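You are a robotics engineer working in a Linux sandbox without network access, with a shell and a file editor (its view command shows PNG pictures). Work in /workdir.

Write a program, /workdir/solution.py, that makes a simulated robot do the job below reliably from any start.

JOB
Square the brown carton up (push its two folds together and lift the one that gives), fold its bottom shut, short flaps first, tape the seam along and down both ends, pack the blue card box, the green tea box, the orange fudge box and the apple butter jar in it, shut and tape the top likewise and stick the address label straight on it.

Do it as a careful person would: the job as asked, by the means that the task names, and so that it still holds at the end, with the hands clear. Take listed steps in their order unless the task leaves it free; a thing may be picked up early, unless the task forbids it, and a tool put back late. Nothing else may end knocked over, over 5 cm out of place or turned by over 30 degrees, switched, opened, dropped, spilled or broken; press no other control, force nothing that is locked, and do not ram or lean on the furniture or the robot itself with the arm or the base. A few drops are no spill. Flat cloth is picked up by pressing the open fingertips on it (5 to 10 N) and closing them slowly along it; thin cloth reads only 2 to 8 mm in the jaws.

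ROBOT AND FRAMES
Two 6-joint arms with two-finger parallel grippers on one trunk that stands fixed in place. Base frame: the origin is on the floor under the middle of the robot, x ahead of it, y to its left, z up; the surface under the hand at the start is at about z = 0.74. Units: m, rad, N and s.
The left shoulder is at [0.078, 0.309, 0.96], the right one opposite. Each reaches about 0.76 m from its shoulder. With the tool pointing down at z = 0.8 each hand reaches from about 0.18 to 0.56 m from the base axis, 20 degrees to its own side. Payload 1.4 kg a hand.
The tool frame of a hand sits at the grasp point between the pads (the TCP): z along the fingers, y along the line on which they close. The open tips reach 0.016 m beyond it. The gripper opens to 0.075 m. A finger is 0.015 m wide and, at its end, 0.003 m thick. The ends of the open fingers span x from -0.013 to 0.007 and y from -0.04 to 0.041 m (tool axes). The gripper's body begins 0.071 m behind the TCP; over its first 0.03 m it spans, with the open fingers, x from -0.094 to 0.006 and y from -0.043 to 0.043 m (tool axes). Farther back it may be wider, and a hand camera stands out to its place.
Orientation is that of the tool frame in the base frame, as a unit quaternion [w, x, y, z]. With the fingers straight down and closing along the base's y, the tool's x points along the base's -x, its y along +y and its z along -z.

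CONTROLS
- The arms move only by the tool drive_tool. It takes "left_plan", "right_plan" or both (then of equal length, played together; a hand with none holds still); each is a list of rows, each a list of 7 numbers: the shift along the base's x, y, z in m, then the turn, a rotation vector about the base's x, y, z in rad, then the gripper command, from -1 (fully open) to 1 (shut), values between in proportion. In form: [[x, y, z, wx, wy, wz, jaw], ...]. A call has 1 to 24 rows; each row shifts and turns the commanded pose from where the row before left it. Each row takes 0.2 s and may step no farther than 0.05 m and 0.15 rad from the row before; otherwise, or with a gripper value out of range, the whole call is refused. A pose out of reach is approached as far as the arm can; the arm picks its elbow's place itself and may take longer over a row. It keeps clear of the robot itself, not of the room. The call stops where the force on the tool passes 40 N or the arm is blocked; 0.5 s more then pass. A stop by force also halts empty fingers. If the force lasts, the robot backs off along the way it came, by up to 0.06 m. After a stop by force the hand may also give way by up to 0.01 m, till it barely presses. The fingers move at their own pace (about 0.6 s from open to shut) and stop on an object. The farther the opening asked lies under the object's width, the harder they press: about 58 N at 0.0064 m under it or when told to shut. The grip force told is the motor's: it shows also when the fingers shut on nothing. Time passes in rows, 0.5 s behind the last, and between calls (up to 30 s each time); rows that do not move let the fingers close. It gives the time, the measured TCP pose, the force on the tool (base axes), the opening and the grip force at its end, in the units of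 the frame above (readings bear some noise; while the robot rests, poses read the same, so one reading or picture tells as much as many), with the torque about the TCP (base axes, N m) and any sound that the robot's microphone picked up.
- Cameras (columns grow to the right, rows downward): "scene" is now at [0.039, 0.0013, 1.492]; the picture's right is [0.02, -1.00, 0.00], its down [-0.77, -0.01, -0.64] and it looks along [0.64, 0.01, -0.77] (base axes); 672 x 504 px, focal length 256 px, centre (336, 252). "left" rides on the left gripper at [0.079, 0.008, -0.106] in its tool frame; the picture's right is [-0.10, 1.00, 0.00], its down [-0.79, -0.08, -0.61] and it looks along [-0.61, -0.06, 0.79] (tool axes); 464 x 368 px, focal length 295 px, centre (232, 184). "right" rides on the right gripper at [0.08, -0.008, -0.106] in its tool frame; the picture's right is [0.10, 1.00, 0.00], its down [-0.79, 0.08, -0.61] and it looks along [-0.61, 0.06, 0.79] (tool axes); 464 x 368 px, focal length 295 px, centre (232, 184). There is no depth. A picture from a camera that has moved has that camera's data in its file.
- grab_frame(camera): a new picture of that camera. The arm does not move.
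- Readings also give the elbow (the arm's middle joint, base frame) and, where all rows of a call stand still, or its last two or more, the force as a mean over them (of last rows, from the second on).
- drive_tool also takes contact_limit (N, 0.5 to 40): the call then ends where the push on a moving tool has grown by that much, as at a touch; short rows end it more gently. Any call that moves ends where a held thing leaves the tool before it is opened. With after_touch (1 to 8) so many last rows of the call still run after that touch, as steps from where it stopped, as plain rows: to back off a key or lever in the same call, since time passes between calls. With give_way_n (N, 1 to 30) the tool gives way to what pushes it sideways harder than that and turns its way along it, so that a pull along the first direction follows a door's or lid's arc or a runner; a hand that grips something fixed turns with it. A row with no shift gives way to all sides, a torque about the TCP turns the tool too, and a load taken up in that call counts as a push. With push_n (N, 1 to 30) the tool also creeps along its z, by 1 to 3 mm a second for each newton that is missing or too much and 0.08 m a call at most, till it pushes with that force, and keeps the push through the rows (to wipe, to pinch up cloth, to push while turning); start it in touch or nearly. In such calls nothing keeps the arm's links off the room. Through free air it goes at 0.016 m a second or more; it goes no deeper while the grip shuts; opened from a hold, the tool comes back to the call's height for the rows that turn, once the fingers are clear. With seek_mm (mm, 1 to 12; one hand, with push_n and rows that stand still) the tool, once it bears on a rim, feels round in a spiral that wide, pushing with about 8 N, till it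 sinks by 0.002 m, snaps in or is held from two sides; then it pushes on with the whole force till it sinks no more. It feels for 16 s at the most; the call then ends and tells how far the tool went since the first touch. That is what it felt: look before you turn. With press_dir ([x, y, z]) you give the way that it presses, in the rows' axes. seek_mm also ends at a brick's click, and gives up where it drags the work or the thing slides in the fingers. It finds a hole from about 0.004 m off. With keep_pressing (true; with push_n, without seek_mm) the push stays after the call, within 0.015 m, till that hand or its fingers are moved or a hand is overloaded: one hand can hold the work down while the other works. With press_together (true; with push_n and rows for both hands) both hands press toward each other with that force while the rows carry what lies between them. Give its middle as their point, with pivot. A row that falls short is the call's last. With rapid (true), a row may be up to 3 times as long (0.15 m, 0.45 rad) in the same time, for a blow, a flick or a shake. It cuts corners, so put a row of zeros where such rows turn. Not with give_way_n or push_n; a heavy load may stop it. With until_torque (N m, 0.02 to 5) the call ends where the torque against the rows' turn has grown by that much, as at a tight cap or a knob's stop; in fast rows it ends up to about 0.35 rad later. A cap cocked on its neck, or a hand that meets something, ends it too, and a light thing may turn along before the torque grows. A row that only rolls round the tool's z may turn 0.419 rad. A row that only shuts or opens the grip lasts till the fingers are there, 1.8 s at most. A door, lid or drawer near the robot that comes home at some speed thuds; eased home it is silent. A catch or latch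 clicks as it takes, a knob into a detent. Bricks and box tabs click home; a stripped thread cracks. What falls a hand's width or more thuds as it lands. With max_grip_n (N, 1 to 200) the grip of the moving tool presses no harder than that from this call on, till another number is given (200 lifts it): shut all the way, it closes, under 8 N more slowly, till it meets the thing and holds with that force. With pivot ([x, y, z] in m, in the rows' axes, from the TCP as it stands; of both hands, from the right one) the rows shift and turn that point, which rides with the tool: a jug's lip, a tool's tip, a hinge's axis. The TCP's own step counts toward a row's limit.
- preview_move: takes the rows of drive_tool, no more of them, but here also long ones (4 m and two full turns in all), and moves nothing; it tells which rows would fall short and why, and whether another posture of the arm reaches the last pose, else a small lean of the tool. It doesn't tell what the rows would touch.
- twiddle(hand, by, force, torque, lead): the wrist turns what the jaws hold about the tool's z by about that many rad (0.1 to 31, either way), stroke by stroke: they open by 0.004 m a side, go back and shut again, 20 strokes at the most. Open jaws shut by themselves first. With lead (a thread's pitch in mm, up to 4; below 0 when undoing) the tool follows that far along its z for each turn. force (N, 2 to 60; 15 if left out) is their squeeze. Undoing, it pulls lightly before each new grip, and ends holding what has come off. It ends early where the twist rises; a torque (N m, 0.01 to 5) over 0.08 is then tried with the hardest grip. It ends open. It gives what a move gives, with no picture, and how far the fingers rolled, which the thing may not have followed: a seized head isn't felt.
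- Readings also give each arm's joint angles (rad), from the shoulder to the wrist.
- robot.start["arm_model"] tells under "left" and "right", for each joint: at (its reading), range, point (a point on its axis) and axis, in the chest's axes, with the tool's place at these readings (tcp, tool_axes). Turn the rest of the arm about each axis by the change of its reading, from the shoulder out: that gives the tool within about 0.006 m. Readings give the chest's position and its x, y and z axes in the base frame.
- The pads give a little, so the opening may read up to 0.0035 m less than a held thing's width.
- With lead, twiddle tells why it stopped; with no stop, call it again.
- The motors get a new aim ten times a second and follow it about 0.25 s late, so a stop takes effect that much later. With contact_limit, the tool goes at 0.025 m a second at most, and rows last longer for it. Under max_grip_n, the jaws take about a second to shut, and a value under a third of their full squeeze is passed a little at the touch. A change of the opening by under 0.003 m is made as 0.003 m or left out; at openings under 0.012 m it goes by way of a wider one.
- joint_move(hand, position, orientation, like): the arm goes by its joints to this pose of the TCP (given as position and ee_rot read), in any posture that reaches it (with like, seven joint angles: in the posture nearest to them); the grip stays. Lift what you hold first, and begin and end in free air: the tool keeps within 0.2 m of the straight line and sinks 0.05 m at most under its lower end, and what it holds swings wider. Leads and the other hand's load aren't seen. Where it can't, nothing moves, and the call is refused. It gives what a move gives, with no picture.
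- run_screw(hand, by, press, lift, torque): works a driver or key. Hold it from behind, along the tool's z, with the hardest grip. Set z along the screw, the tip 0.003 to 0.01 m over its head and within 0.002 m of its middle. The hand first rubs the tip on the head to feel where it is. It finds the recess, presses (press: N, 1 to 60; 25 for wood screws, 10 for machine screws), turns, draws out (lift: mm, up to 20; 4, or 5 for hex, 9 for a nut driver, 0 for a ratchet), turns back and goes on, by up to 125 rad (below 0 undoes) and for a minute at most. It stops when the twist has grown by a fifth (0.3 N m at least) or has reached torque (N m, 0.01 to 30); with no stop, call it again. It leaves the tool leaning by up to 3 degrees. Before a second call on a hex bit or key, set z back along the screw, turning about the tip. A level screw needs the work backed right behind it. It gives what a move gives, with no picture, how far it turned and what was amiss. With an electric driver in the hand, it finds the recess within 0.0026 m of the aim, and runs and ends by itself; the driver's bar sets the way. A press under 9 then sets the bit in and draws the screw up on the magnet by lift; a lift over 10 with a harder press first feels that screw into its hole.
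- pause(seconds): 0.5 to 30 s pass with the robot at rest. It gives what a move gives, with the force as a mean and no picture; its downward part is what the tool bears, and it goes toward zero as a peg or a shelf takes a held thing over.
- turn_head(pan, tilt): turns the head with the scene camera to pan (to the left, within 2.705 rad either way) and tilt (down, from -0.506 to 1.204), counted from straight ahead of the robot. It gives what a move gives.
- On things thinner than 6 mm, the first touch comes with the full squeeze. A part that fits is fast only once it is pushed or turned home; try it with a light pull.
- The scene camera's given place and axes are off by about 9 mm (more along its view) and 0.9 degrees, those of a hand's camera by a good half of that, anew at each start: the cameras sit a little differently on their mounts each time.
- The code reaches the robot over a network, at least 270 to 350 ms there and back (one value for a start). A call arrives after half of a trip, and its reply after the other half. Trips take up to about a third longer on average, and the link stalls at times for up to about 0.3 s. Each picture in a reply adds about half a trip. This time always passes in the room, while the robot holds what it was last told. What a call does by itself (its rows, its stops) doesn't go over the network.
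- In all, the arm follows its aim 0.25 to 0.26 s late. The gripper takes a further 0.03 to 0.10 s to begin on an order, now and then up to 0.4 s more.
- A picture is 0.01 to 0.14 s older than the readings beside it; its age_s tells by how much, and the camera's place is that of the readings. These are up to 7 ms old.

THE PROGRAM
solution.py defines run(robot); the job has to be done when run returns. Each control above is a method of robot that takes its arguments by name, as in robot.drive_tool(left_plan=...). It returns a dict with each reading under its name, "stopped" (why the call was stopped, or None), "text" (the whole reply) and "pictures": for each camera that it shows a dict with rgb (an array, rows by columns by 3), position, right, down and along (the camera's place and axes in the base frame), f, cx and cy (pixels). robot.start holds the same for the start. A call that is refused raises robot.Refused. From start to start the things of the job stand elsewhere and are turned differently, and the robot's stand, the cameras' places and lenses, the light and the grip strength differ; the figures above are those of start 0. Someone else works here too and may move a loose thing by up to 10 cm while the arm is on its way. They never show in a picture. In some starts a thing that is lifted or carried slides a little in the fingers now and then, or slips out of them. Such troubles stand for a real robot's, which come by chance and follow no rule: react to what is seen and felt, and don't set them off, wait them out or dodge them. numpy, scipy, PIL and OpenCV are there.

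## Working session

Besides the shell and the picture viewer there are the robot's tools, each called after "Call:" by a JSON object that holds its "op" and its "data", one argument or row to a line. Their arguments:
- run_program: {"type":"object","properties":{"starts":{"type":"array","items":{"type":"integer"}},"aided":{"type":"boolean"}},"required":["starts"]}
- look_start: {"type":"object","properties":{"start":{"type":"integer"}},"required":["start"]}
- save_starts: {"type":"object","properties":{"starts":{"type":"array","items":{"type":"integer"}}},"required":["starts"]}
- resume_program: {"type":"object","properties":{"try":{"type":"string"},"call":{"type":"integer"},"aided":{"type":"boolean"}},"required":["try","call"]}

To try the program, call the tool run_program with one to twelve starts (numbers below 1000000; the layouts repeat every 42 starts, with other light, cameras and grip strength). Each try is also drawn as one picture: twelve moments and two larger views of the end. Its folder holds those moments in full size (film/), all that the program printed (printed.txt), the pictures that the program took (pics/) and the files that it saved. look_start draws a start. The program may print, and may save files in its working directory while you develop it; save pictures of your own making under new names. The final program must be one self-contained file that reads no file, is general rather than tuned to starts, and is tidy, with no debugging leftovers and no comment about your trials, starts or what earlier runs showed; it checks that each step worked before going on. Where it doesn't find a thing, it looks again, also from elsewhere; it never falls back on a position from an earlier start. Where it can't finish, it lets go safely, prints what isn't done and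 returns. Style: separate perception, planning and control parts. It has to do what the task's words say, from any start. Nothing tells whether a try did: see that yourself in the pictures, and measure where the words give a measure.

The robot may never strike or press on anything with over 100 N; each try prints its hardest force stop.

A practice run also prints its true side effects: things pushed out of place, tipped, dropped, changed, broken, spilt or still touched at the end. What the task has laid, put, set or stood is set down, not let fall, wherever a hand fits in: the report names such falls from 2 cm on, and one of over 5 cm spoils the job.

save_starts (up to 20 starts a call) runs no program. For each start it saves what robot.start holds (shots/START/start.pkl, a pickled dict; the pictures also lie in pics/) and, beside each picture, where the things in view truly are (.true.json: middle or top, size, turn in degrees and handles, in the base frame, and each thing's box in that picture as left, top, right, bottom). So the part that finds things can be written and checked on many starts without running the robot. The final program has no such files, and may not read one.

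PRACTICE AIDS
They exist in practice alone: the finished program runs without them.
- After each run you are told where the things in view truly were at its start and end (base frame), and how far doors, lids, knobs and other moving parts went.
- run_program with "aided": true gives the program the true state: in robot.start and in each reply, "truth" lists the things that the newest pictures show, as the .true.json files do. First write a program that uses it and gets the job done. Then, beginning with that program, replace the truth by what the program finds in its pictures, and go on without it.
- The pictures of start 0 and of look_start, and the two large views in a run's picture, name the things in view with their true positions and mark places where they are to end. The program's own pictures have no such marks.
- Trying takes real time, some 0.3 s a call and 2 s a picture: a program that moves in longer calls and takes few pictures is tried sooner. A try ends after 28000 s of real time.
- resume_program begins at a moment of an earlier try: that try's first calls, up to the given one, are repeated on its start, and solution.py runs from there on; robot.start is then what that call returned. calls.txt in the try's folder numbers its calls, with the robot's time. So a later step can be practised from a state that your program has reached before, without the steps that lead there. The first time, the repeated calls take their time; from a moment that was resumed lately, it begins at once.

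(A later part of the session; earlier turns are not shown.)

Call:
{"op": "resume_program", "data": {
  "try": "087_start19",
  "call": 784,
  "aided": true
}}

```text
start 19: the program ran to its end; ended at 1584 s after 69 calls; force stops 0; side effects: none; picture: runs/088_start19/film.png
truly, at the start (base frame, m): blue card box middle [0.434, 0.144, 0.75], turned -100.0 degrees; brown carton inside top [0.404, -0.172, 0.823], turned -87.0 degrees; green tea box middle [0.302, 0.18, 0.759], turned 10.0 degrees; orange fudge box middle [0.436, 0.259, 0.755], turned 123.0 degrees; apple butter jar middle [0.615, 0.021, 0.764], turned 136.0 degrees; address label middle [0.565, 0.14, 0.815], turned -90.0 degrees; brown carton left bottom flap middle [0.36, -0.144, 0.748], turned to 0.0 degrees (shut 90.0, open 0.0); brown carton front bottom flap middle [0.358, -0.174, 0.742], turned to 0.0 degrees (shut 90.0, open 0.0); brown carton left wall middle [0.447, -0.14, 0.748], turned to 2.0 degrees (shut 90.0, open 0.0); brown carton back bottom flap middle [0.364, -0.334, 0.751], turned to 0.0 degrees (shut 90.0, open 0.0); brown carton back wall middle [0.456, -0.33, 0.751], turned to 178.0 degrees (shut 90.0, open 0.0); brown carton left top flap middle [0.535, -0.136, 0.748], turned to 0.0 degrees (shut 90.0, open 0.0); brown carton front top flap middle [0.54, -0.166, 0.742], turned to 0.0 degrees (shut 90.0, open 0.0); brown carton back top flap middle [0.547, -0.326, 0.751], turned to 0.0 degrees (shut 90.0, open 0.0); red tape gun middle [0.434, -0.536, 0.769], turned 10.0 degrees; leaflet middle [0.759, -0.22, 0.873], turned -90.0 degrees
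truly, at the end (base frame, m): brown carton middle [0.467, -0.056, 0.792], turned -64.0 degrees; address label middle [0.357, -0.099, 0.845], turned -155.0 degrees
truly, parts that move: brown carton left bottom flap turns from 90 (shut) to 0 (open) degrees: 0 at the start, 0 to 0 on the way, 0 at the end; brown carton front bottom flap turns from 90 (shut) to 0 (open) degrees: 0 at the start, 0 to 0 on the way, 0 at the end; brown carton left wall turns from 90 (shut) to 0 (open) degrees: 2 at the start, 2 to 91.6 on the way, 91.6 at the end; brown carton back bottom flap turns from 90 (shut) to 0 (open) degrees: 0 at the start, 0 to 0 on the way, 0 at the end; brown carton back wall turns from 90 (shut) to 0 (open) degrees: 178 at the start, 88.4 to 178 on the way, 88.4 at the end; brown carton left top flap turns from 90 (shut) to 0 (open) degrees: 0 at the start, 0 to 90.1 on the way, 89.9 at the end; brown carton front top flap turns from 90 (shut) to 0 (open) degrees: 0 at the start, 0 to 90.3 on the way, 90.2 at the end; brown carton back top flap turns from 90 (shut) to 0 (open) degrees: 0 at the start, 0 to 90.3 on the way, 90.2 at the end
# stick the label on 784 1458s
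 C 434 -143 33 up s90 [90 90 90 90]  ~ -7,2,-0 
 ~ label -6,-2,1
 c 789 label   6,2,-1 
   791 . l[0,-1,0] 434 -142 33 up s88 [90 90 90 90]  label 267,162,-28 y57 t0
   795 . l[1,0,1] 434 -142 33 up s88 [90 90 90 90]  label 267,162,-28 y57 t0
   798 draw l[0,0,3] 434 -142 33 up s88 [90 90 90 90]  label 221,193,60 y57 t28
 c 800 carton  6,-0,0 
   809 lay l[0,2,-4] 434 -142 33 up s88 [90 90 90 90]  label -30,1,10 y0 t0
   813 hold r[5,0,0] 433 -142 33 up s88 [90 90 90 90]  label -31,2,9 y0 t1
   816 leave l[-1,-2,5] 433 -142 33 up s88 [90 90 90 90]  label -30,3,2 y0 t1
   825 rub r[-3,6,-1] 392 -90 26 up s88 [90 90 90 90]  label -36,73,2 y-7 t0
   828 off r[2,-1,2] 392 -90 26 up s88 [90 90 90 90]  label -36,73,2 y-7 t0
 C 394 -92 26 up s90 [90 90 90 90]  ~ -7,3,-1 
# put the tape gun back 833 1550s
 c 837 tape g  1,-15,-2 
The carton is packed, taped and labelled.
```

View /workdir/runs/088_start19/film.png

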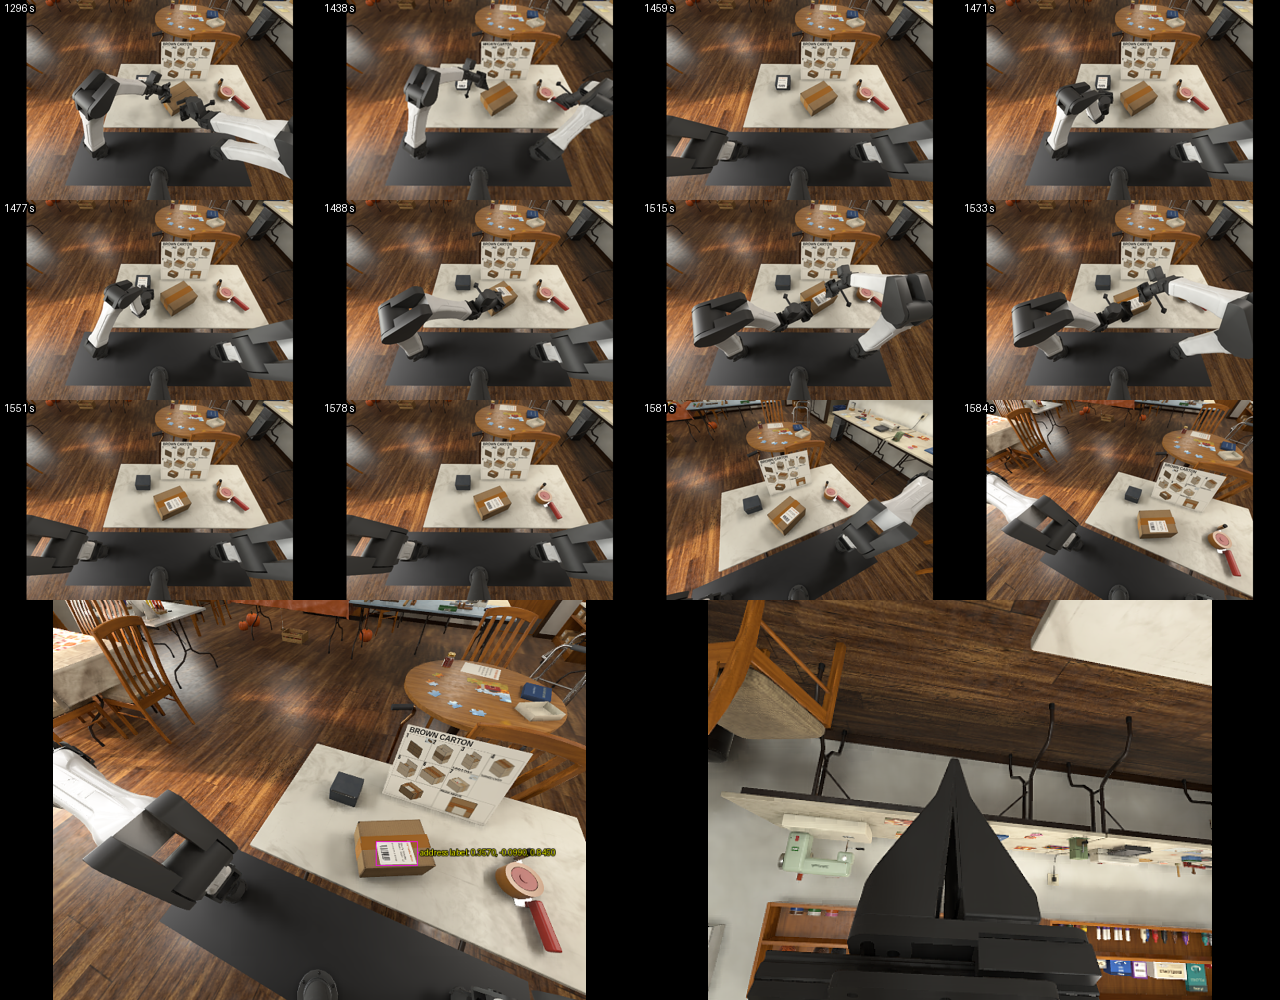

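```bash
cd /workdir && cat src/50_planning.py && cat src/65_places.py
```

```text
# ======================================================================================
# Planning: paths, reach and clearance
# ======================================================================================

@dataclass
class Path:
    """Course of one spot of a hand, with the tool's axes, the opening and the push at each key.

    Arrays with one more leading axis hold variants of the same course.
    """
    arm: Arm
    points: np.ndarray
    turns: np.ndarray
    gaps: np.ndarray = 0.0
    pushes: np.ndarray = (0, 0, 0)
    spot: np.ndarray = tuple(TIP)
    held: np.ndarray = None             # points, in the tool frame, of what the hand holds

    def __post_init__(self):
        self.spot = np.asarray(self.spot, float)
        shape = np.broadcast_shapes((1,), np.shape(self.points)[:-1], np.shape(self.turns)[:-2],
                                    np.shape(self.gaps), np.shape(self.pushes)[:-1])
        for name, tail in (('points', (3,)), ('turns', (3, 3)), ('gaps', ()), ('pushes', (3,))):
            setattr(self, name, np.broadcast_to(np.asarray(getattr(self, name), float), shape + tail))

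    def __len__(self):
        return len(self.points)

    def __getitem__(self, keys):
        return replace(self, points=self.points[keys], turns=self.turns[keys],
                       gaps=self.gaps[keys], pushes=self.pushes[keys])

    def __add__(self, later):
        """This course and then a later one, both told by the later one's spot."""
        first = replace(self, points=self.tcp() + self.turns @ later.spot)
        return replace(later, **{name: np.concatenate([getattr(first, name), getattr(later, name)])
                                 for name in ('points', 'turns', 'gaps', 'pushes')})

    def tcp(self):
        return self.points - self.turns @ self.spot

    def shifted(self, shift, **changes):
        return replace(self, points=self.points + shift, **changes)

    def within(self, frame):
        """The course, told in a frame or in one frame for each key, in the base frame."""
        return replace(self, points=frame.place(self.points), turns=frame.axes @ self.turns,
                       pushes=turned(frame.axes, self.pushes))

    def joints(self):
        return self.arm.solve(self.tcp(), self.turns)

    def aims(self):
        """Joint angles to command so that the soft joints give the pushes, and their margin."""
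        joints, margin = self.joints()
        if self.pushes.any():
            joints = joints + turned(self.arm.jacobian(joints, self.spot), self.pushes) / Arm.STIFFNESS
            margin = np.minimum(margin, np.minimum(joints - Arm.LOW, Arm.HIGH - joints).min(-1))
        return joints, margin

    def steps(self, step):
        """How many rows each leg between two keys needs."""
        return np.ceil(np.max([length(np.diff(self.points, axis=0)) / step,
                               length(turn_between(self.turns[:-1], self.turns[1:])) / min(0.13, 8 * step),
                               length(np.diff(self.pushes, axis=0)) / 2.5,
                               np.ones(len(self) - 1)], 0) - 1e-6).astype(int)

    def divided(self, counts):
        """The course after its first key, with each leg cut into so many equal parts."""
        leg = np.repeat(np.arange(len(counts)), counts)
        part = np.concatenate([np.arange(1, n + 1) / n for n in counts])[:, None]
        swing = turn_between(self.turns[leg], self.turns[leg + 1]) * part

        def between(values):
            return values[leg] + (values[leg + 1] - values[leg]) * part
        return replace(self, points=between(self.points), turns=turn_of(swing) @ self.turns[leg],
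                       gaps=between(self.gaps[:, None])[:, 0], pushes=between(self.pushes))

    def swept(self):
        """Balls (x, y, z, radius) that the arm fills along the course."""
        centres, radii = self.arm.balls(self.joints()[0], self.gaps.max(), self.held)
        return np.c_[centres.reshape(-1, 3), np.tile(radii, len(self))]


@dataclass
class Room:
    """What an arm has to keep clear of. Finger ends and held things may meet the touched boxes."""
    boxes: list
    touched: list
    balls: list = ()                    # of the other arm: a radius and a tree of centres for each size

    MARGIN, ARMS_APART = 0.03, 0.016

    def holding(self, *boxes):
        return replace(self, boxes=[*self.boxes, *boxes])

    def touching(self, *boxes):
        return replace(self, touched=[*self.touched, *boxes])

    def beside(self, *paths):
        """The room with the other arm on the given paths."""
        balls = np.vstack([np.empty((0, 4))] + [path.swept() for path in paths])
        sizes = np.ceil(balls[:, 3] / 0.0045) * 0.0045
        return replace(self, balls=[(balls[sizes == size, 3].max(), cKDTree(balls[sizes == size, :3]))
                                    for size in np.unique(sizes)])

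    def space(self, points):
        """How far points stay from what may not be touched."""
        return np.min([box.distance(points) for box in (PLATFORM, *self.boxes)], 0)

    def clearance(self, arm, joints, gap=0.0, held=None):
        centres, radii = arm.balls(joints, gap, held)
        shy = np.ones(len(radii), bool)
        shy[:FINGER_BALLS] = shy[len(HAND):-len(Arm.RADII)] = False
        least = np.full(centres.shape[:-2], 1.0)
        for boxes, some in (([PLATFORM, TRUNK, *self.boxes], slice(None)), (self.touched, shy)):
            for box in boxes:
                least = np.minimum(least, (box.distance(centres[..., some, :]) - radii[some]).min(-1))
        for radius, tree in self.balls:
            apart = tree.query(centres, distance_upper_bound=radius + 0.09)[0]
            least = np.minimum(least, (apart - radii).min(-1) - radius - self.ARMS_APART)
        return least

    def route(self, arm, start, goal, gap, held):
        """Postures, ending with the goal, between which the arm can go straight in joint space."""
        if self.touched:
            return replace(self.holding(*self.touched), touched=[]).route(arm, start, goal, gap, held)
        weights = V(0.4, 0.4, 0.3, 0.22, 0.18, 0.12)
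        ends = np.array([start, goal])
        at_ends = self.clearance(arm, ends, gap, held) - 0.002

        def apart(first, second):
            return length((first - second) * weights)

        def free(first, second):
            first, second = np.broadcast_arrays(np.atleast_2d(first), np.atleast_2d(second))
            parts = np.linspace(0, 1, int(apart(first, second).max() / 0.02) + 3)[:, None]
            postures = first[:, None] + (second - first)[:, None] * parts
            wanted = np.minimum(self.MARGIN, (at_ends + 0.15 * apart(postures[..., None, :], ends)).min(-1))
            return (self.clearance(arm, postures, gap, held) >= wanted).all(-1)

        if free(start, goal)[0]:
            return [goal]
        random = np.random.default_rng(0)
        for spread in (0.25, 0.45, 0.7, 0.7):
            vias = start + (goal - start) * random.uniform(-0.2, 1.2, (160, 1)).clip(0, 1)
            vias = vias + spread * (random.normal(size=(160, 6)) - V(0, 0.6, 0.3, 0, 0, 0))
            vias = vias.clip(Arm.LOW + (0.1, 0.5, 0.5, 0.1, 0.4, 0.1), Arm.HIGH - (0.1, 0.1, 0.3, 0.1, 0.4, 0.1))
            vias = vias[(arm.solve(*arm.chain(vias)[:2])[1] > 0.05)
                        & (self.clearance(arm, vias, gap, held) > self.MARGIN)][:60]
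            if not len(vias):
                continue
            first, last = vias[free(start, vias)], vias[free(goal, vias)]
            ways = apart(start, first)[:, None] + apart(first[:, None], last) + apart(last, goal)
            i, j = np.unravel_index(np.argsort(ways, None)[:60], ways.shape)
            for k in np.flatnonzero(free(first[i], last[j]))[:1] if len(i) else ():
                return [first[i[k]], last[j[k]], goal]
        raise Setback(f'the {arm.name} arm finds no free way')


@dataclass
class Plan:
    """The paths of a step, what they cost, and the points through which its things are moved."""
    paths: list = field(default_factory=list)
    cost: float = 0.0
    moved: list = field(default_factory=list)

    def __iter__(self):
        return iter(self.paths)

    def __add__(self, other):
        return Plan(self.paths + other.paths, self.cost + other.cost, self.moved + other.moved)

    def swept(self):
        """Balls (x, y, z, radius) that arms and things fill in this step."""
        return np.vstack([path.swept() for path in self.paths]
                         + [np.c_[points.reshape(-1, 3), np.zeros(points.size // 3)] for points in self.moved])


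def choices(*values):
    """Every combination of the values given, as columns that broadcast against a path's keys."""
    return np.array(list(itertools.product(*values)), float).T[..., None]


def tightness(clearance):
    return np.where(clearance > 0, 6 * np.maximum(1 - clearance / Room.MARGIN, 0) ** 2, np.inf)


def choose(costs, *phases):
    """The variant that is best in reach, clearance and its own cost over phases of room and path."""
    arm = phases[0][1].arm
    margin = np.min([path.aims()[1].min(-1) for _, path in phases], 0)
    costs = np.ravel(costs) + 4 * np.maximum(1 - margin / 0.25, 0) ** 2
    order = [i for i in np.argsort(costs) if margin[i] > 0.02]
    choice, lowest = None, np.inf
    for some in (order[i:i + 12] for i in range(0, len(order), 12)):
        if costs[some[0]] >= lowest - 0.1:
            break
        clear = np.min([room.clearance(arm, path[some].joints()[0], path.gaps.max(), path.held).min(-1)
                        for room, path in phases], 0)
        total = costs[some] + tightness(clear)
        if total.min() < lowest:
            choice, lowest = some[total.argmin()], total.min()
    if choice is None:
        raise Setback(f'the {arm.name} hand has no {"room" if order else "reach"} for the move')
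    return Plan([path[choice] for _, path in phases], lowest)


def sweep(room, points):
    """The plan of moving a thing through the given points."""
    cost = float(tightness(room.space(points).min()))
    if cost == np.inf:
        raise Setback('there is no room to move the thing')
    return Plan([], cost, [points])


def cheapest(options, planner, compare=10):
    """The best option and its plan among the first few, by their own costs, that can be planned."""
    plans, trouble = [], Setback('there is no place for the move')
    for cost, option in sorted(options, key=lambda pair: pair[0]):
        try:
            plans.append((option, planner(option) + Plan(cost=cost)))
        except Setback as setback:
            trouble = setback
        if len(plans) == compare:
            break
    if not plans:
        raise trouble
    return min(plans, key=lambda pair: pair[1].cost)


def by_either_hand(planner):
    return cheapest([(0, arm) for arm in ARMS], planner)[1]


# ======================================================================================
# Planning: where each step is done
# ======================================================================================

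SHUT = dict(near=90.0, right=90.0, far=90.0, left=90.0)
SPRUNG = dict(SHUT, near=53.0, far=53.0)


def around(thing, xs, ys, yaws, scales=(0.05, 0.05, 15)):
    """Other places for a thing, each with a cost that grows with its distance."""
    return [(np.sum((V(x - thing.x, y - thing.y, yaw - thing.yaw) / scales) ** 2),
             replace(thing, x=x, y=y, yaw=yaw)) for x in xs for y in ys for yaw in yaws]


def resting(table, points, least):
    if table.inset(points).min() < least:
        raise Setback('the place is too near the table\'s edge')


def plan_sealing(carton, table, room):
    """Closing and taping the upper end of the standing carton."""
    resting(table, carton.panels()[:4].reshape(-1, 3), -0.005)
    plan = plan_steadying(carton, carton, room)
    short = plan_short_flaps(carton, room, plan.paths[2][-1:])
    return plan + short + plan_long_flaps(carton, room, short.paths[2]) + plan_taping(carton, GUN_GRASP, room)


@dataclass
class Places:
    """The carton as it is to lie or stand for each stage, and the space that the work needs."""
    flat: Carton
    upturned: Carton
    lying: Carton
    upright: Carton
    needed: np.ndarray

    def in_the_way(self, thing, margin=0.02):
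        return min((box.distance(self.needed[:, :3]) - self.needed[:, 3]).min() for box in thing.boxes()) < margin


def choose_places(scene):
    """Places for all stages, as if the goods and the gun were out of the way."""
    table, start = scene.table, scene.carton
    loose = [start, scene.gun, *scene.goods.values()]
    room = scene.room(*loose)
    xs, ys = np.arange(0.345, 0.53, 0.015), np.arange(-0.25, -0.02, 0.02)

    def squaring(flat):
        resting(table, flat.frame.at(V(-0.146, -0.111), V(0, -0.29), 0), 0.012)
        plan = sweep(room, flat.points()) + plan_squaring(flat, room)
        plan += by_either_hand(lambda arm: plan_raising(arm, replace(flat, shear=90), upturned, room))
        return plan if flat is start else plan + plan_drag(start, flat, room)

    def turning(tube):
        resting(table, tube.frame.at(-0.131, V(-0.112, 0.112), 0), 0.008)
        return (plan_tumble(replace(upturned, **SHUT), tube, room)
                + by_either_hand(lambda arm: plan_raising(arm, tube, upright, room)))

    def at_bottom(carton):
        later = plan_tumble(replace(carton, **SHUT), Carton(0.48, -0.12, 5), Room([], []))
        return plan_sealing(carton, table, room) + Plan(cost=later.cost)

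    def at_top(carton):
        later = (plan_stowing(GOODS[1], carton, room)
                 + plan_labelling(scene.feeder, replace(carton, **SHUT), scene.room(scene.feeder, *loose)))
        return plan_sealing(carton, table, room) + Plan(cost=later.cost)

    work = Carton(0.43, -0.13, 30, standing=True, shear=90)
    upturned, bottom = cheapest(around(work, xs, ys, (22, 28, 34, 40), (0.08, 0.08, 20)), at_bottom, 25)
    upright, top = cheapest(around(replace(work, tail_shut=True), xs, ys, (22, 28, 34, 40), (0.08, 0.08, 20)), at_top, 25)
    lying, turn = cheapest(around(Carton(0.46, -0.13, 10, shear=90, tail_shut=True), xs, ys, (-10, 0, 10, 20),
                                  (0.08, 0.08, 30)), turning, 15)
    options = around(replace(start, x=0.45, y=-0.14, yaw=0), xs, ys, range(-15, 16, 5), (0.1, 0.1, 25))
    flat, square = cheapest([(-1.5, start)] + options, squaring, 25)
    needed = (square + bottom + turn + top).swept()
    return Places(flat, upturned, lying, upright, needed[needed[:, 2] - needed[:, 3] < TABLE_Z + 0.09])


def plan_gun_parking(scene, places):
    """The nearest place for the gun where it is out of the way and can be taken up for taping."""
    gun, room = scene.gun, scene.room(scene.gun)
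    later = scene.room(scene.gun, scene.carton).holding(*places.upturned.boxes())

    def parking(target):
        resting(scene.table, target.frame.place(np.array([NIL, Gun.ROLL, Gun.CENTRE])), 0.04)
        if places.in_the_way(target):
            raise Setback('there is no place for the tape gun')
        plan = plan_gun_lift(target, later)
        return Plan(cost=plan.cost) + (Plan() if target is gun else plan_gun_slide(gun, target, room))
    options = around(gun, np.arange(0.4, 0.7, 0.025), np.arange(-0.66, -0.4, 0.025), range(10, 71, 10), (0.15, 0.15, 60))
    return cheapest([(-2, gun)] + options, parking)


def plan_clearing(good, scene, places):
    """The nearest place for a good that is out of the way, and the move there."""
    room = scene.room(good)

    def clearing(target):
        resting(scene.table, target.points(), 0.01)
        if places.in_the_way(target, 0.03) or room.space(target.points()).min() < 0.035:
            raise Setback(f'there is no place for the {good.name}')
        return by_either_hand(lambda arm: plan_move(arm, good, target, room))
    yaws = good.yaw + V(-90, -45, 0, 45, 90)
    return cheapest(around(good, np.arange(0.25, 0.62, 0.025), np.arange(-0.02, 0.46, 0.025), yaws,
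                           (0.2, 0.2, 120)), clearing, 6)


def plan_passing(good, scene):
    """A place from which the right hand can pack a good, and the move there."""
    room = scene.room(good)

    def passing(target):
        resting(scene.table, target.points(), 0.005)
        if room.space(target.points()).min() < 0.025:
            raise Setback(f'there is no place for the {good.name}')
        onward = Plan(cost=plan_packing(target, scene.carton, scene.room(good, scene.carton)).cost)
        return by_either_hand(lambda arm: plan_move(arm, good, target, room)) + onward
    yaws = good.yaw + np.arange(-90, 91, 30)
    return cheapest(around(replace(good, x=0.32, y=0.09), np.arange(0.24, 0.5, 0.025), np.arange(-0.04, 0.2, 0.025),
                           yaws, (0.08, 0.06, 150)), passing, 12)
```

```bash
cd /workdir && cat > t1.py <<'E'
from dv import *; import core as c
ims=[]
for run in ('075','077','079'):
  s,L=next(logs(run))
  for e in L:
    if e['camera']=='right' and e['note'].startswith('pack'):
        v,S=view_of(e)
        if v.origin[2]<1.02 or S.carton.frame.local(v.origin)[1]>.15: continue
        g=[g for g in c.GOODS if g.name==e['note'][9:]][0]
        if g.name in S.goods: continue
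        print(run,e['n'],e['note'],v.origin)
        ims.append(cv2.resize(overlay(v,e['pic']['rgb'],[],z=1),None,fx=.6,fy=.6))
        ims.append(cv2.resize(np.uint8(np.dstack([c.likeness(v,g)*255]*3)),None,fx=.6,fy=.6))
mont(ims,4)
E
python t1.py; sed -n 1,60p src/60_scripts.py; sed -n '/^def good_grasp/,/^STOWAGE/p' src/60_scripts.py
```

```text
077 429 pack the blue card box [ 0.4 -0.1  1.1]
077 477 pack the green tea box [ 0.4 -0.1  1.1]
079 521 pack the orange fudge box [ 0.4 -0.1  1.1]
079 575 pack the apple butter jar [ 0.4 -0.1  1.1]
# ======================================================================================
# Planning: the moves of each step
# ======================================================================================

UNKNOWN_ROOM = Room([BASE.box((0.1, -1, 0), (1.2, 1, 0.83)), BASE.box((0.56, -0.6, 0), (1.2, 0.1, 1.02))], [])


def posture(arm, joints):
    return Path(arm, *arm.chain(joints)[:2], spot=NIL)


def showing_postures(arm, view, room):
    """Postures in which the shut fingers' tip is seen, clear of the arm, against a plain ground."""
    random = np.random.default_rng(0)
    tips = random.uniform((0.24, -0.2, 0.86), (0.52, 0.42, 1.0), (12000, 3)) * (1, arm.side, 1) + (0, -0.1, 0)
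    turns = Rotation.random(len(tips), random).as_matrix()
    joints, margin = arm.solve(tips - turns @ TIP, turns)
    fine = (margin > 0.15) & (turns[:, 2, 2] < 0) & view.plain()[view.pixels(tips)]
    joints, rays = joints[fine], (view.origin - tips[fine]) / length(view.origin - tips[fine])[:, None]
    centres, radii = arm.balls(joints)
    apart = length(np.cross(centres - tips[fine, None], rays[:, None])) - radii
    return joints[(apart[:, FINGER_BALLS:].min(1) > 0.022) & (room.clearance(arm, joints) > 0.04)]


def plan_retreat(here, room):
    """A short, straight way into the open that comes no nearer to anything."""
    back, up, near, distance = choices((0, 0.5, 1), (0.2, 1), (0, 0.5), (0.05, 0.1, 0.16))
    ways = vectors(-near, 0, up) - back[..., None] * here.turns[0][:, 2]
    path = here.shifted(ways * (distance * np.linspace(0, 1, 6) / length(ways))[..., None])
    joints, margin = path.joints()
    clear = room.holding(*room.touched).clearance(here.arm, joints, here.gaps[0], here.held)
    costs = (0.1 * distance[:, 0] + 2 * (clear[:, 0] - clear.min(1)) + np.maximum(0.02 - clear[:, -1], 0)
             + 0.002 * np.abs(back - up + near)[:, 0] + np.maximum(0.03 - margin[:, 1:].min(1), 0))
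    return path[costs.argmin(), -1:]


def tilted(lean, left=0.0, roll=0.0):
    """Tool axes: straight down, rolled, then tilted to point to the left and away from the robot."""
    return Ry(-lean) @ Rx(left) @ Rz(roll) @ DOWN


def downward(force):
    return vectors(0, 0, -np.asarray(force))


def plan_drag(flat, target, room):
    """Slide the flat carton under the open fingertips."""
    spin, lean = choices(range(-90, 91, 30), (-10, 0, 10))
    frames = flat.toward(target, V(0, 0, 0, 0.25, 0.5, 0.75, 1, 1, 1))
    heights = V(0.06, 0.016, 0.008, 0.008, 0.008, 0.008, 0.008, 0.016, 0.06)
    path = Path(RIGHT, vectors(-0.01, -0.08, heights), Rz(spin) @ tilted(lean), OPEN,
                downward(10 * (heights < 0.01))).within(frames)
    points = frames.place(flat.frame.local(flat.points())[:, None])
    space = room.space(points).min(0)
    if space.min() < min(space[0], space[-1], 0.01) - 0.002:
        raise Setback('there is no room to slide the carton')
    return choose((lean / 15) ** 2 + (spin / 150) ** 2, (room, path)) + Plan(moved=[points])


def plan_squaring(flat, room, most=140):
def good_grasp(good, spin, lean, left=0.0, deepest=0.022):
    depth = min(good.size[2] - 0.004, deepest) - 0.03 * np.abs(sind(left)) * (good.size[2] < 0.03)
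    turn = Rz(spin) @ tilted(lean, left)
    return Frame(vectors(0, 0, good.size[2] - depth) - turn @ TIP, turn)


def with_held(plan, good):
    """The plan of taking a good and carrying it, with the good in the hand on its middle paths."""
    take = plan.paths[0]
    held = Frame(take.tcp()[-1], take.turns[-1]).local(good.points(0.03))
    plan.paths[1:-1] = [replace(path, held=held) for path in plan.paths[1:-1]]
    return plan


def plan_move(arm, good, target, room):
    """Take a good across its width and set it down elsewhere. Jaws that come askew turn it square."""
    leans = (0, 15, 30, 45, -15, -30, -45)
    spin, lean, askew, left = (choices(range(0, 360, 30), leans, [0], [0]) if good.round
                               else choices((0, 180), leans, (0, -18, 18), (0, -8, 8)))
    meeting, grasp = good_grasp(good, spin + askew, lean, left), good_grasp(good, spin, lean, left)
    gap = min(OPEN, good.size[1] + 0.024)
    plan = choose((lean / 30) ** 2 + (askew / 12) ** 2 + (left / 6) ** 2,
                  (room, grasping(arm, good.frame, meeting, gap, 0.07, 0)),
                  (room, grasping(arm, good.frame, meeting, 0, 0.07)),
                  (room, grasping(arm, target.frame, grasp, 0, 0.07, 0)),
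                  (room, grasping(arm, target.frame, grasp, gap, 0, 0.07)))
    return with_held(plan, good) + sweep(room, target.points())


# The goods go into two stacks, which leave room for the right short flap to be bent inward.
# For each: how far beyond the seam its middle is, how much the hand leans, and what it lies on.
STOWAGE = {'blue card box': (0.04, 20, None), 'green tea box': (-0.032, 0, None),
```

View /workdir/v/a.png

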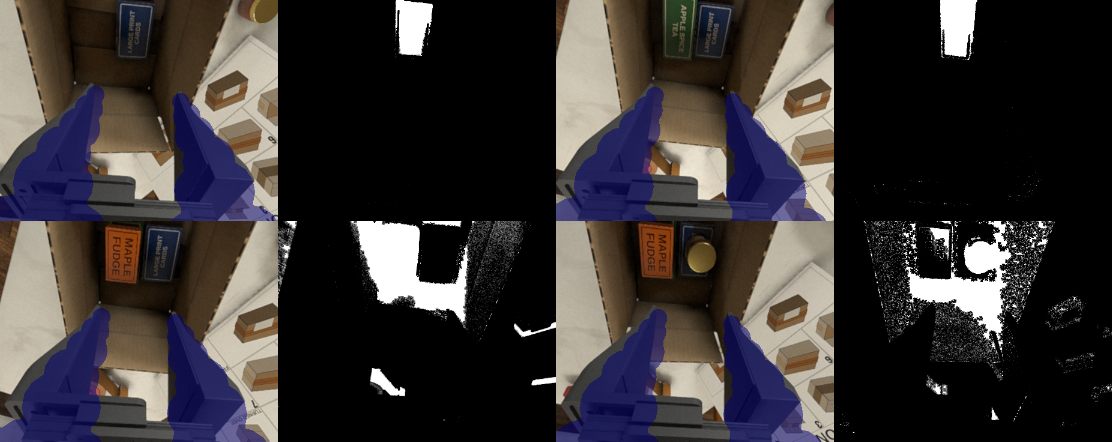

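```bash
cd /workdir && cat > t1.py <<'E'
from dv import *; import core as c
np.set_printoptions(precision=2)
P={429:[(225,50),(170,110)],477:[(210,60)],521:[(205,55),(230,130),(170,100),(330,60)],575:[(240,58),(200,120),(300,40)]}
for run in ('077','079'):
  s,L=next(logs(run))
  for e in L:
    if e['n'] in P and e['camera']=='right':
        v,S=view_of(e)
        for u,w in P[e['n']]:
            W=np.s_[w-10:w+10,u-10:u+10]
            print(e['n'],u,w,np.median(v.tint[W].reshape(-1,2),0),np.median(v.tone[W].reshape(-1,3),0))
E
python t1.py
```

```text
429 225 50 [ 0.01 -0.07] [0.29 0.28 0.3 ]
429 170 110 [0.31 0.55] [0.24 0.16 0.08]
477 210 60 [-0.23  0.44] [0.15 0.23 0.12]
521 205 55 [0.69 0.92] [0.71 0.36 0.12]
521 230 130 [0.26 0.43] [0.2  0.14 0.09]
521 170 100 [0.35 0.47] [0.11 0.07 0.02]
521 330 60 [0.23 0.32] [0.32 0.24 0.17]
575 240 58 [0.17 0.58] [0.54 0.45 0.24]
575 200 120 [0.28 0.51] [0.18 0.13 0.07]
575 300 40 [0.24 0.34] [0.3  0.23 0.16]
```

```bash
cd /workdir && python - <<'E'
from ed import *
sub('30','''@dataclass(frozen=True)
class Good(Thing):''','''@dataclass(frozen=True)
class Label(Thing):
    """The label on the shut carton, with its long side along the frame's y."""

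    def boxes(self):
        return [Box(self.frame.at(0, 0, Carton.WALL + Carton.CARD), self.frame.axes, LABEL[[1, 0, 2]] / 2)]


@dataclass(frozen=True)
class Good(Thing):''')
sub('40','''def find_fingertip(''','''def is_packed(view, good, carton):
    """Whether a good is seen in the carton. Card in deep shade looks as warm as some of them."""
    alike = likeness(view, good) * ((view.light > 0.24) | (view.tint[..., 0] < 0))
    return any((np.abs(carton.frame.local(place)[:2]) < V(Carton.WIDE, Carton.LONG) / 2).all()
               for place in view.blobs(alike, TABLE_Z + 0.04, 6e-4))


def is_loaded(view, feeder):
    """Whether the label lies on the feeder."""
    top = feeder.frame.box((-0.05, -0.03, Feeder.HEIGHT), (0.025, 0.03, Feeder.HEIGHT)).corners()
    seen = view.mask([top]) & ~view.hidden
    return seen.sum() > 30 and view.dark()[seen].mean() < 0.5


def find_label(view, carton):
    """The label on the carton's top, if it is there."""
    evidence = np.where(view.mask([carton.panels()[:4, 2]]), 2 * filled(1 - view.brown()) - 1, -0.5)
    guesses = [Label(*carton.frame.at(across, along, 0)[:2], carton.yaw + askew) for askew in (-20, 0, 20)
               for across in (-0.035, 0, 0.035) for along in (-0.04, 0, 0.04)]
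    fit = Fit(view, evidence, guesses)
    label = fit.refine(guesses, PLACE)
    return label if fit.quality(label)[0] > 0.4 else None


def find_fingertip(''')
sub('60','''def plan_drag(flat''','''def plan_peek(point, room):
    """The right hand's camera looks steeply down at a point, past the fingers."""
    camera, sight = V(0.08, -0.008, -0.106), V(-0.385, 0.04, 0.922)
    turns = tilted(*choices((-20, 0, 20, 40), (-20, 0, 20), range(-90, 91, 45)))
    return choose(12 * (1 + (turns @ sight)[..., 2]), (room, Path(RIGHT, point, turns, OPEN, spot=camera + 0.34 * sight)))


def plan_drag(flat''')
between('60','def plan_labelling(',None,'''LABEL_PLACE = V(-0.031, 0.005, 0)       # from the middle of the top, as the carton stands


def plan_labelling(feeder, carton, room):
    """The left hand draws the label off and lays it beside the seam; the right holds it while the left lets go."""
    rim, top = carton.rim.child(V(0, 0, Carton.CARD / 2)), carton.boxes()
    askew, roll, half = choices((0, 15, -15, 30, -30, 45), (-90, 90), (-1, 1))
    hold = vectors(-LABEL[0] / 2 + 0.016, 0.018 * sind(askew) * 2, 0)

    def at_feeder(gap, back, up):
        turn = Rz(-askew) @ tilted(78, 0, roll)
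        points = hold + vectors(-np.array(back) * cosd(askew), np.array(back) * sind(askew), up)
        return room.holding(*top).touching(feeder.boxes()[0]), Path(LEFT, points, turn, gap).within(feeder.label())

    def at_carton(gap, back, up):
        label = rim.child(vectors(0.032 * half, 0.008, 0), Rz(-90))
        points = hold + vectors(-np.array(back) * cosd(askew), np.array(back) * sind(askew), up)
        return (room.holding(feeder.boxes()[0]).touching(*top),
                Path(LEFT, points, Rz(-askew) @ tilted(68, 0, roll), gap).within(label))
    plan = choose((askew / 15) ** 2 + (roll > 0) / 2,
                  at_feeder(0.026, (0.05, 0.036, 0), (0.03, 0, 0)),
                  at_feeder(0, (0.01, 0.03, 0.05, 0.05), (0.003, 0.013, 0.043, 0.11)),
                  at_carton(0, (-0.014, -0.014, -0.008, -0.003, 0), (0.11, 0.068, 0.04, 0.02, 0.007)),
                  at_carton(0.009, (0, 0.03, 0.06), (0.011, 0.014, 0.06)))
    laid = plan.paths[2][-1:]
    spot = rim.at(np.sign(rim.local(laid.points[0])[0]) * 0.032, -0.025, 0)
    return plan + plan_dabs([spot], room.holding(feeder.boxes()[0]).touching(*top).beside(laid))


def plan_dabs(spots, room):
    """The right hand's shut fingers press on one spot after another; rubbing would drag the carton along."""
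    lean, left, roll = choices((15, 30, 40, -30), (0, 15), (0, 45, 90, -45, -90))
    points = np.concatenate([spot + np.outer((0.018, 0.002, 0, 0, 0.002, 0.018), UP) for spot in spots])
    points[[0, -1], 2] += 0.025
    path = Path(RIGHT, points, tilted(lean, left, roll), 0, downward(np.tile((0, 0, 7, 8, 0, 0), len(spots))))
    return choose((lean / 60) ** 2, (room, path))


def plan_smoothing(label, carton, room):
    """Press the label down all over, from its middle outward."""
    along, across = np.repeat((-0.015, -0.045, 0.015, 0.045), 2), 0.022 * V(1, -1, -1, 1, 1, -1, -1, 1)
    return plan_dabs(label.frame.at(across, along, Carton.WALL + Carton.CARD), room.touching(*carton.boxes()))

''')
sub('60','''LABEL_PLACE = V(-0.031, 0.005, 0)       # from the middle of the top, as the carton stands


''','')
between('80','    def pack(self, name):','def run(robot)','''    def peek(self, thing):
        """A view from close above a thing's place, by the right hand's camera."""
        self.go(*plan_peek(thing.frame.origin, self.room()))
        return self.eye.hand_view(RIGHT)

    def locate(self, good):
        """Where a good is on the table, or None if it is in the carton."""
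        try:
            return self.eye.thing(good)
        except Setback:
            if is_packed(self.peek(self.scene.carton), good, self.scene.carton):
                return None
            return self.eye.thing(good, self.peek(good))

    def pack(self, name):
        scene, carton = self.scene, self.look()
        good = scene.goods[name] = self.locate(scene.goods[name])
        if good:
            try:
                plan = plan_packing(good, carton, self.room(good, carton))
            except Setback:
                self.move(good, *plan_passing(good, scene))
                good = scene.goods[name]
                plan = plan_packing(good, carton, self.room(good, carton))
            take, lift, way_in, way_out = plan
            self.pick_up(good, take, lift, good.size[1], self.GOODS_GRIP)
            self.go(way_in)
            self.eye.confirm(carton)
            self.put_down(RIGHT, way_in, way_out)
            if not is_packed(self.eye.hand_view(RIGHT), good, carton):
                raise Setback(f'the {name} is not in the carton')
        del scene.goods[name]

    def lay_label(self, carton):
        driver, scene = self.driver, self.scene
        feeder = scene.feeder = self.eye.thing(scene.feeder)
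        if not is_loaded(self.eye.latest, feeder):
            raise Setback('the label is not to be seen')
        take, draw, lay, leave, dab = plan_labelling(feeder, carton, self.room(feeder, carton))
        self.go(take)
        self.eye.confirm(feeder)
        driver.follow(take[:2])
        driver.settle(LEFT)
        driver.follow(take[2:], step=0.008, every=2, steer=[LEFT], guard=0.015)
        driver.grip(LEFT, 0, self.LABEL_GRIP)
        driver.follow(draw, step=0.01)
        self.go(lay)
        self.eye.confirm(carton)
        if is_loaded(self.eye.latest, feeder):
            raise Setback('the label has stayed on the feeder')
        driver.follow(lay, step=0.008, every=2, steer=[LEFT])
        self.go(dab)
        driver.follow(dab[:4], step=0.008)
        driver.grip(LEFT, leave.gaps[0])
        driver.follow(leave, step=0.01)
        driver.follow(dab[4:], step=0.01)

    def label(self):
        if not find_label(self.eye.view() if not self.look() else self.eye.latest, self.scene.carton):
            self.lay_label(self.scene.carton)
        carton = self.look()
        label = find_label(self.eye.latest, carton)
        if not label:
            raise Setback('the label is not on the carton')
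        dabs, = plan_smoothing(label, carton, self.room(carton))
        self.go(dabs)
        self.eye.confirm(carton)
        self.driver.follow(dabs, step=0.012)
        if abs(label.yaw - carton.yaw) > 8:
            print('The label is not quite straight.')


''')
sub('80','''        if not find_label(self.eye.view() if not self.look() else self.eye.latest, self.scene.carton):
            self.lay_label(self.scene.carton)
        carton = self.look()
''','''        carton = self.look()
        if not find_label(self.eye.latest, carton):
            self.lay_label(carton)
            carton = self.look()
''')
E
python build.py e_job.py 087 "stick" "PEEK='stick'" TRIES=1 ORACLE=False
cat > t1.py <<'E'
from dv import *; import core as c
for run in ('077','079'):
  s,L=next(logs(run))
  for e in L:
    if e['n'] in (429,477,521,575) and e['camera']=='right':
        v,S=view_of(e); print(e['n'],[c.is_packed(v,g,S.carton) for g in c.GOODS])
s,L=next(logs('088'))
for e in L:
    v,S=view_of(e); l=c.find_label(v,S.carton); print(e['n'],c.is_loaded(v,S.feeder),l and (S.carton.frame.local(l.frame.origin)*1000,l.yaw-S.carton.yaw))
    if l and e['n']>833: print(c.plan_smoothing(l,S.carton,S.room(S.carton)).cost)
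job=check('087','stick'); S=job.scene
print(c.plan_labelling(S.feeder,S.carton,S.room(S.feeder,S.carton)).cost)
job=check('079','pack the apple'); S=job.scene
for p in [S.carton.frame.origin,c.V(.6,.02,.74),c.V(.3,.18,.74),c.V(.44,.3,.74),c.V(.65,-.2,.74)]:
    try: P=c.plan_peek(p,S.room()); print(P.cost,P.paths[0].tcp()*100)
    except c.Setback as s: print(s)
E
python t1.py
```

```text
resume 087_start19 call 784 87832
429 [True, False, False, False]
477 [True, True, False, False]
521 [True, False, True, True]
575 [True, False, True, True]
785 True (array([-40.9,  52.4,   0. ]), np.float64(-0.8611189964206254))
786 True (array([-40.9,  52.4,   0. ]), np.float64(-0.8611189964206254))
789 True (array([-40.9,  52.4,   0. ]), np.float64(-0.8611189964206254))
791 True (array([-40.9,  52.4,   0. ]), np.float64(-0.8611189964206254))
795 True (array([-40.9,  52.4,   0. ]), np.float64(-0.8611189964206254))
798 True (array([-40.9,  52.4,   0. ]), np.float64(-0.8611189964206254))
800 False (array([-42.8, -54.3,   0. ]), np.float64(1.8200892425290647))
809 False (array([-41.5, -28.7,   0. ]), np.float64(-0.36143531451097743))
813 False (array([16.6, 24.4,  0. ]), np.float64(-32.231524776053035))
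816 False (array([-19. ,  32.8,   0. ]), np.float64(69.6716879168674))
825 False (array([41.2, 56.9,  0. ]), np.float64(-2.057415975749823))
828 False (array([36.2, 53.3,  0. ]), np.float64(-11.555150523908363))
833 False (array([-40.9,  52.4,   0. ]), np.float64(-0.8611189964206254))
834 False (array([-40.7,  52.6,   0. ]), np.float64(-1.1014379776633803))
0.0625
837 False (array([-40.7,  52.6,   0. ]), np.float64(-1.1014379776633803))
0.0625
848 False (array([-40.7,  52.6,   0. ]), np.float64(-1.1014379776633803))
0.0625
849 False (array([-40.7,  52.6,   0. ]), np.float64(-1.1014379776633803))
0.0625
851 False (array([-40.9,  51.6,   0. ]), np.float64(1.2744264843431239))
0.0625
853 False (array([-42.2,  43.4,   0. ]), np.float64(0.0))
0.0625
3.9144775622399615
0.023107781460119714 [[ 41.5 -17.8  95.2]]
3.794829378545702 [[52.2 -0.3 93.8]]
0.6202555633046498 [[26.  13.9 94.6]]
5.254921128288557 [[33.2 25.9 92. ]]
2.633451119825038 [[ 58.4 -25.1  93.7]]
```

```bash
cd /workdir && python - <<'E'
from ed import *
sub('40','''    alike = likeness(view, good) * ((view.light > 0.24) | (view.tint[..., 0] < 0))
''','''    alike = view.tinted(good.tint, *good.tolerance) * ((view.light > 0.24) | (view.tint[..., 0] < 0))
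    alike = cv2.blur(alike, (9, 9))
''')
sub('40',"for place in view.blobs(alike, TABLE_Z + 0.04, 6e-4))","for place in view.blobs(alike, TABLE_Z + 0.04, 5e-4))")
sub('40','''    evidence = np.where(view.mask([carton.panels()[:4, 2]]), 2 * filled(1 - view.brown()) - 1, -0.5)
''','''    evidence = 2 * filled((1 - view.brown()) * view.mask([carton.panels()[:4, 2]], -2)) - 1
''')
between('80','    def locate(self, good):','    def pack(self','''    def locate(self, good):
        """Where a good is on the table, or None if it is in the carton."""
        for look in (self.eye.view, lambda: self.peek(good)):
            with suppress(Setback):
                return self.eye.thing(good, look())
        if not is_packed(self.peek(self.scene.carton), good, self.scene.carton):
            raise Setback(f'the {good.name} is not to be seen')

''')
E
head -20 src/10_geometry.py; ls src; python - <<'E'
import glob
print(open(glob.glob('/workdir/src/0*')[0]).read() if glob.glob('/workdir/src/0*') else '')
E
```

```text
"""Erect a flat carton, tape its bottom, pack four goods, tape its top and label it.

Parts: geometry, robot model, things, perception, planning, control, the job.
Units are m, N and s; joint angles are in rad and all other angles in degrees.
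A carton's frame has x pointing away from the robot, y along the seam to the left, z up.
"""
import itertools
from dataclasses import dataclass, field, replace

import cv2
import numpy as np
from scipy.optimize import least_squares
from scipy.spatial import cKDTree
from scipy.spatial.transform import Rotation


class Setback(Exception):
    """A step did not go as it should; it may be tried again."""


10_geometry.py
20_robot.py
30_things.py
40_perception.py
50_planning.py
60_scripts.py
65_places.py
70_control.py
75_eye.py
80_job.py
hook.py
```

```bash
cd /workdir && python - <<'E'
from ed import *
sub('10',"import itertools\n","import itertools\nfrom contextlib import suppress\n")
sub('30','''    def hulls(self):
        panels = self.panels()
''','''    def mouth(self):
        """The outer corners of the lead flaps."""
        return self.panels()[4:8, 2:].reshape(-1, 3)

    def hulls(self):
        panels = self.panels()
''')
sub('40',"view.mask([carton.panels()[4:8, 2]])","view.mask([carton.mouth()])")
sub('75','''        def finder(view):
            covered = view.mask(self.scene.leaflet.hulls())
            return find_thing(view, thing, lambda place: self.scene.table.inset(place) > 0
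                              and not covered[view.pixels(place)])
''','''        scene, carton = self.scene, self.scene.carton

        def finder(view):
            covered = view.mask(scene.leaflet.hulls() + ([carton.mouth()] if carton and carton.standing else []))
            return find_thing(view, thing, lambda place: scene.table.inset(place) > 0 and not covered[view.pixels(place)])
''')
E
python build.py e_job.py 087 "stick" "PEEK='stick'" TRIES=1 ORACLE=False; python t1.py | head -19
```

```text
resume 087_start19 call 784 87832
429 [True, False, False, False]
477 [True, True, False, False]
521 [True, False, True, False]
575 [True, False, True, True]
785 True None
786 True None
789 True None
791 True None
795 True None
798 True None
800 False (array([ 10.4, -22.7,   0. ]), np.float64(-18.551016172463584))
809 False (array([-34. ,   3.5,   0. ]), np.float64(-3.126507389957645))
813 False (array([-34.4,   1.1,   0. ]), np.float64(-3.8323122056000685))
816 False (array([-35.5,   6.1,   0. ]), np.float64(-1.4005373045421656))
825 False None
828 False (array([-40.7,  47.2,   0. ]), np.float64(-3.6416043282277712))
833 False (array([-39.5,  53.7,   0. ]), np.float64(-2.6541851373319822))
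834 False (array([-35.5,   5.1,   0. ]), np.float64(-0.47914666471611156))
0.0625
```

Call:
{"op": "resume_program", "data": {
  "try": "087_start19",
  "call": 784,
  "aided": true
}}

```text
start 19: the program ran to its end; ended at 1610 s after 70 calls; force stops 0; side effects: none; picture: runs/089_start19/film.png
truly, at the start (base frame, m): blue card box middle [0.434, 0.144, 0.75], turned -100.0 degrees; brown carton inside top [0.404, -0.172, 0.823], turned -87.0 degrees; green tea box middle [0.302, 0.18, 0.759], turned 10.0 degrees; orange fudge box middle [0.436, 0.259, 0.755], turned 123.0 degrees; apple butter jar middle [0.615, 0.021, 0.764], turned 136.0 degrees; address label middle [0.565, 0.14, 0.815], turned -90.0 degrees; brown carton left bottom flap middle [0.36, -0.144, 0.748], turned to 0.0 degrees (shut 90.0, open 0.0); brown carton front bottom flap middle [0.358, -0.174, 0.742], turned to 0.0 degrees (shut 90.0, open 0.0); brown carton left wall middle [0.447, -0.14, 0.748], turned to 2.0 degrees (shut 90.0, open 0.0); brown carton back bottom flap middle [0.364, -0.334, 0.751], turned to 0.0 degrees (shut 90.0, open 0.0); brown carton back wall middle [0.456, -0.33, 0.751], turned to 178.0 degrees (shut 90.0, open 0.0); brown carton left top flap middle [0.535, -0.136, 0.748], turned to 0.0 degrees (shut 90.0, open 0.0); brown carton front top flap middle [0.54, -0.166, 0.742], turned to 0.0 degrees (shut 90.0, open 0.0); brown carton back top flap middle [0.547, -0.326, 0.751], turned to 0.0 degrees (shut 90.0, open 0.0); red tape gun middle [0.434, -0.536, 0.769], turned 10.0 degrees; leaflet middle [0.759, -0.22, 0.873], turned -90.0 degrees
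truly, at the end (base frame, m): address label middle [0.404, -0.152, 0.845], turned -147.0 degrees
truly, parts that move: brown carton left bottom flap turns from 90 (shut) to 0 (open) degrees: 0 at the start, 0 to 0 on the way, 0 at the end; brown carton front bottom flap turns from 90 (shut) to 0 (open) degrees: 0 at the start, 0 to 0 on the way, 0 at the end; brown carton left wall turns from 90 (shut) to 0 (open) degrees: 2 at the start, 2 to 91.6 on the way, 91.6 at the end; brown carton back bottom flap turns from 90 (shut) to 0 (open) degrees: 0 at the start, 0 to 0 on the way, 0 at the end; brown carton back wall turns from 90 (shut) to 0 (open) degrees: 178 at the start, 88.4 to 178 on the way, 88.4 at the end; brown carton left top flap turns from 90 (shut) to 0 (open) degrees: 0 at the start, 0 to 90 on the way, 89.9 at the end; brown carton front top flap turns from 90 (shut) to 0 (open) degrees: 0 at the start, 0 to 90.3 on the way, 90.2 at the end; brown carton back top flap turns from 90 (shut) to 0 (open) degrees: 0 at the start, 0 to 90.2 on the way, 90.2 at the end
# stick the label on 784 1458s
 ~ label -6,-2,1
 c 789 label   6,2,-1 
   791 . l[-1,-1,0] 434 -142 33 up s88 [90 90 90 90]  label 267,162,-28 y57 t0
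   795 . l[-1,0,0] 434 -142 33 up s88 [90 90 90 90]  label 267,162,-28 y57 t0
   798 draw l[0,0,4] 434 -142 33 up s88 [90 90 90 90]  label 220,192,60 y57 t28
 c 800 carton  6,-1,0 
   809 lay l[0,2,-3] 434 -142 33 up s88 [90 90 90 90]  label -25,2,9 y0 t1
   812 . r[4,-3,2] 433 -142 33 up s88 [90 90 90 90]  label -26,3,9 y0 t0
   815 leave l[0,-1,3] 433 -142 33 up s88 [90 90 90 90]  label -25,3,3 y0 t0
   817 . r[3,-1,4] 433 -142 33 up s88 [90 90 90 90]  label -25,3,3 y0 t0
 c 824 carton  6,-1,0 
   831 dabs r[2,0,3] 433 -142 33 up s88 [90 90 90 90]  label -25,2,2 y0 t0
# put the tape gun back 831 1570s
 c 836 tape g  -1,-9,1 
The carton is packed, taped and labelled.
```

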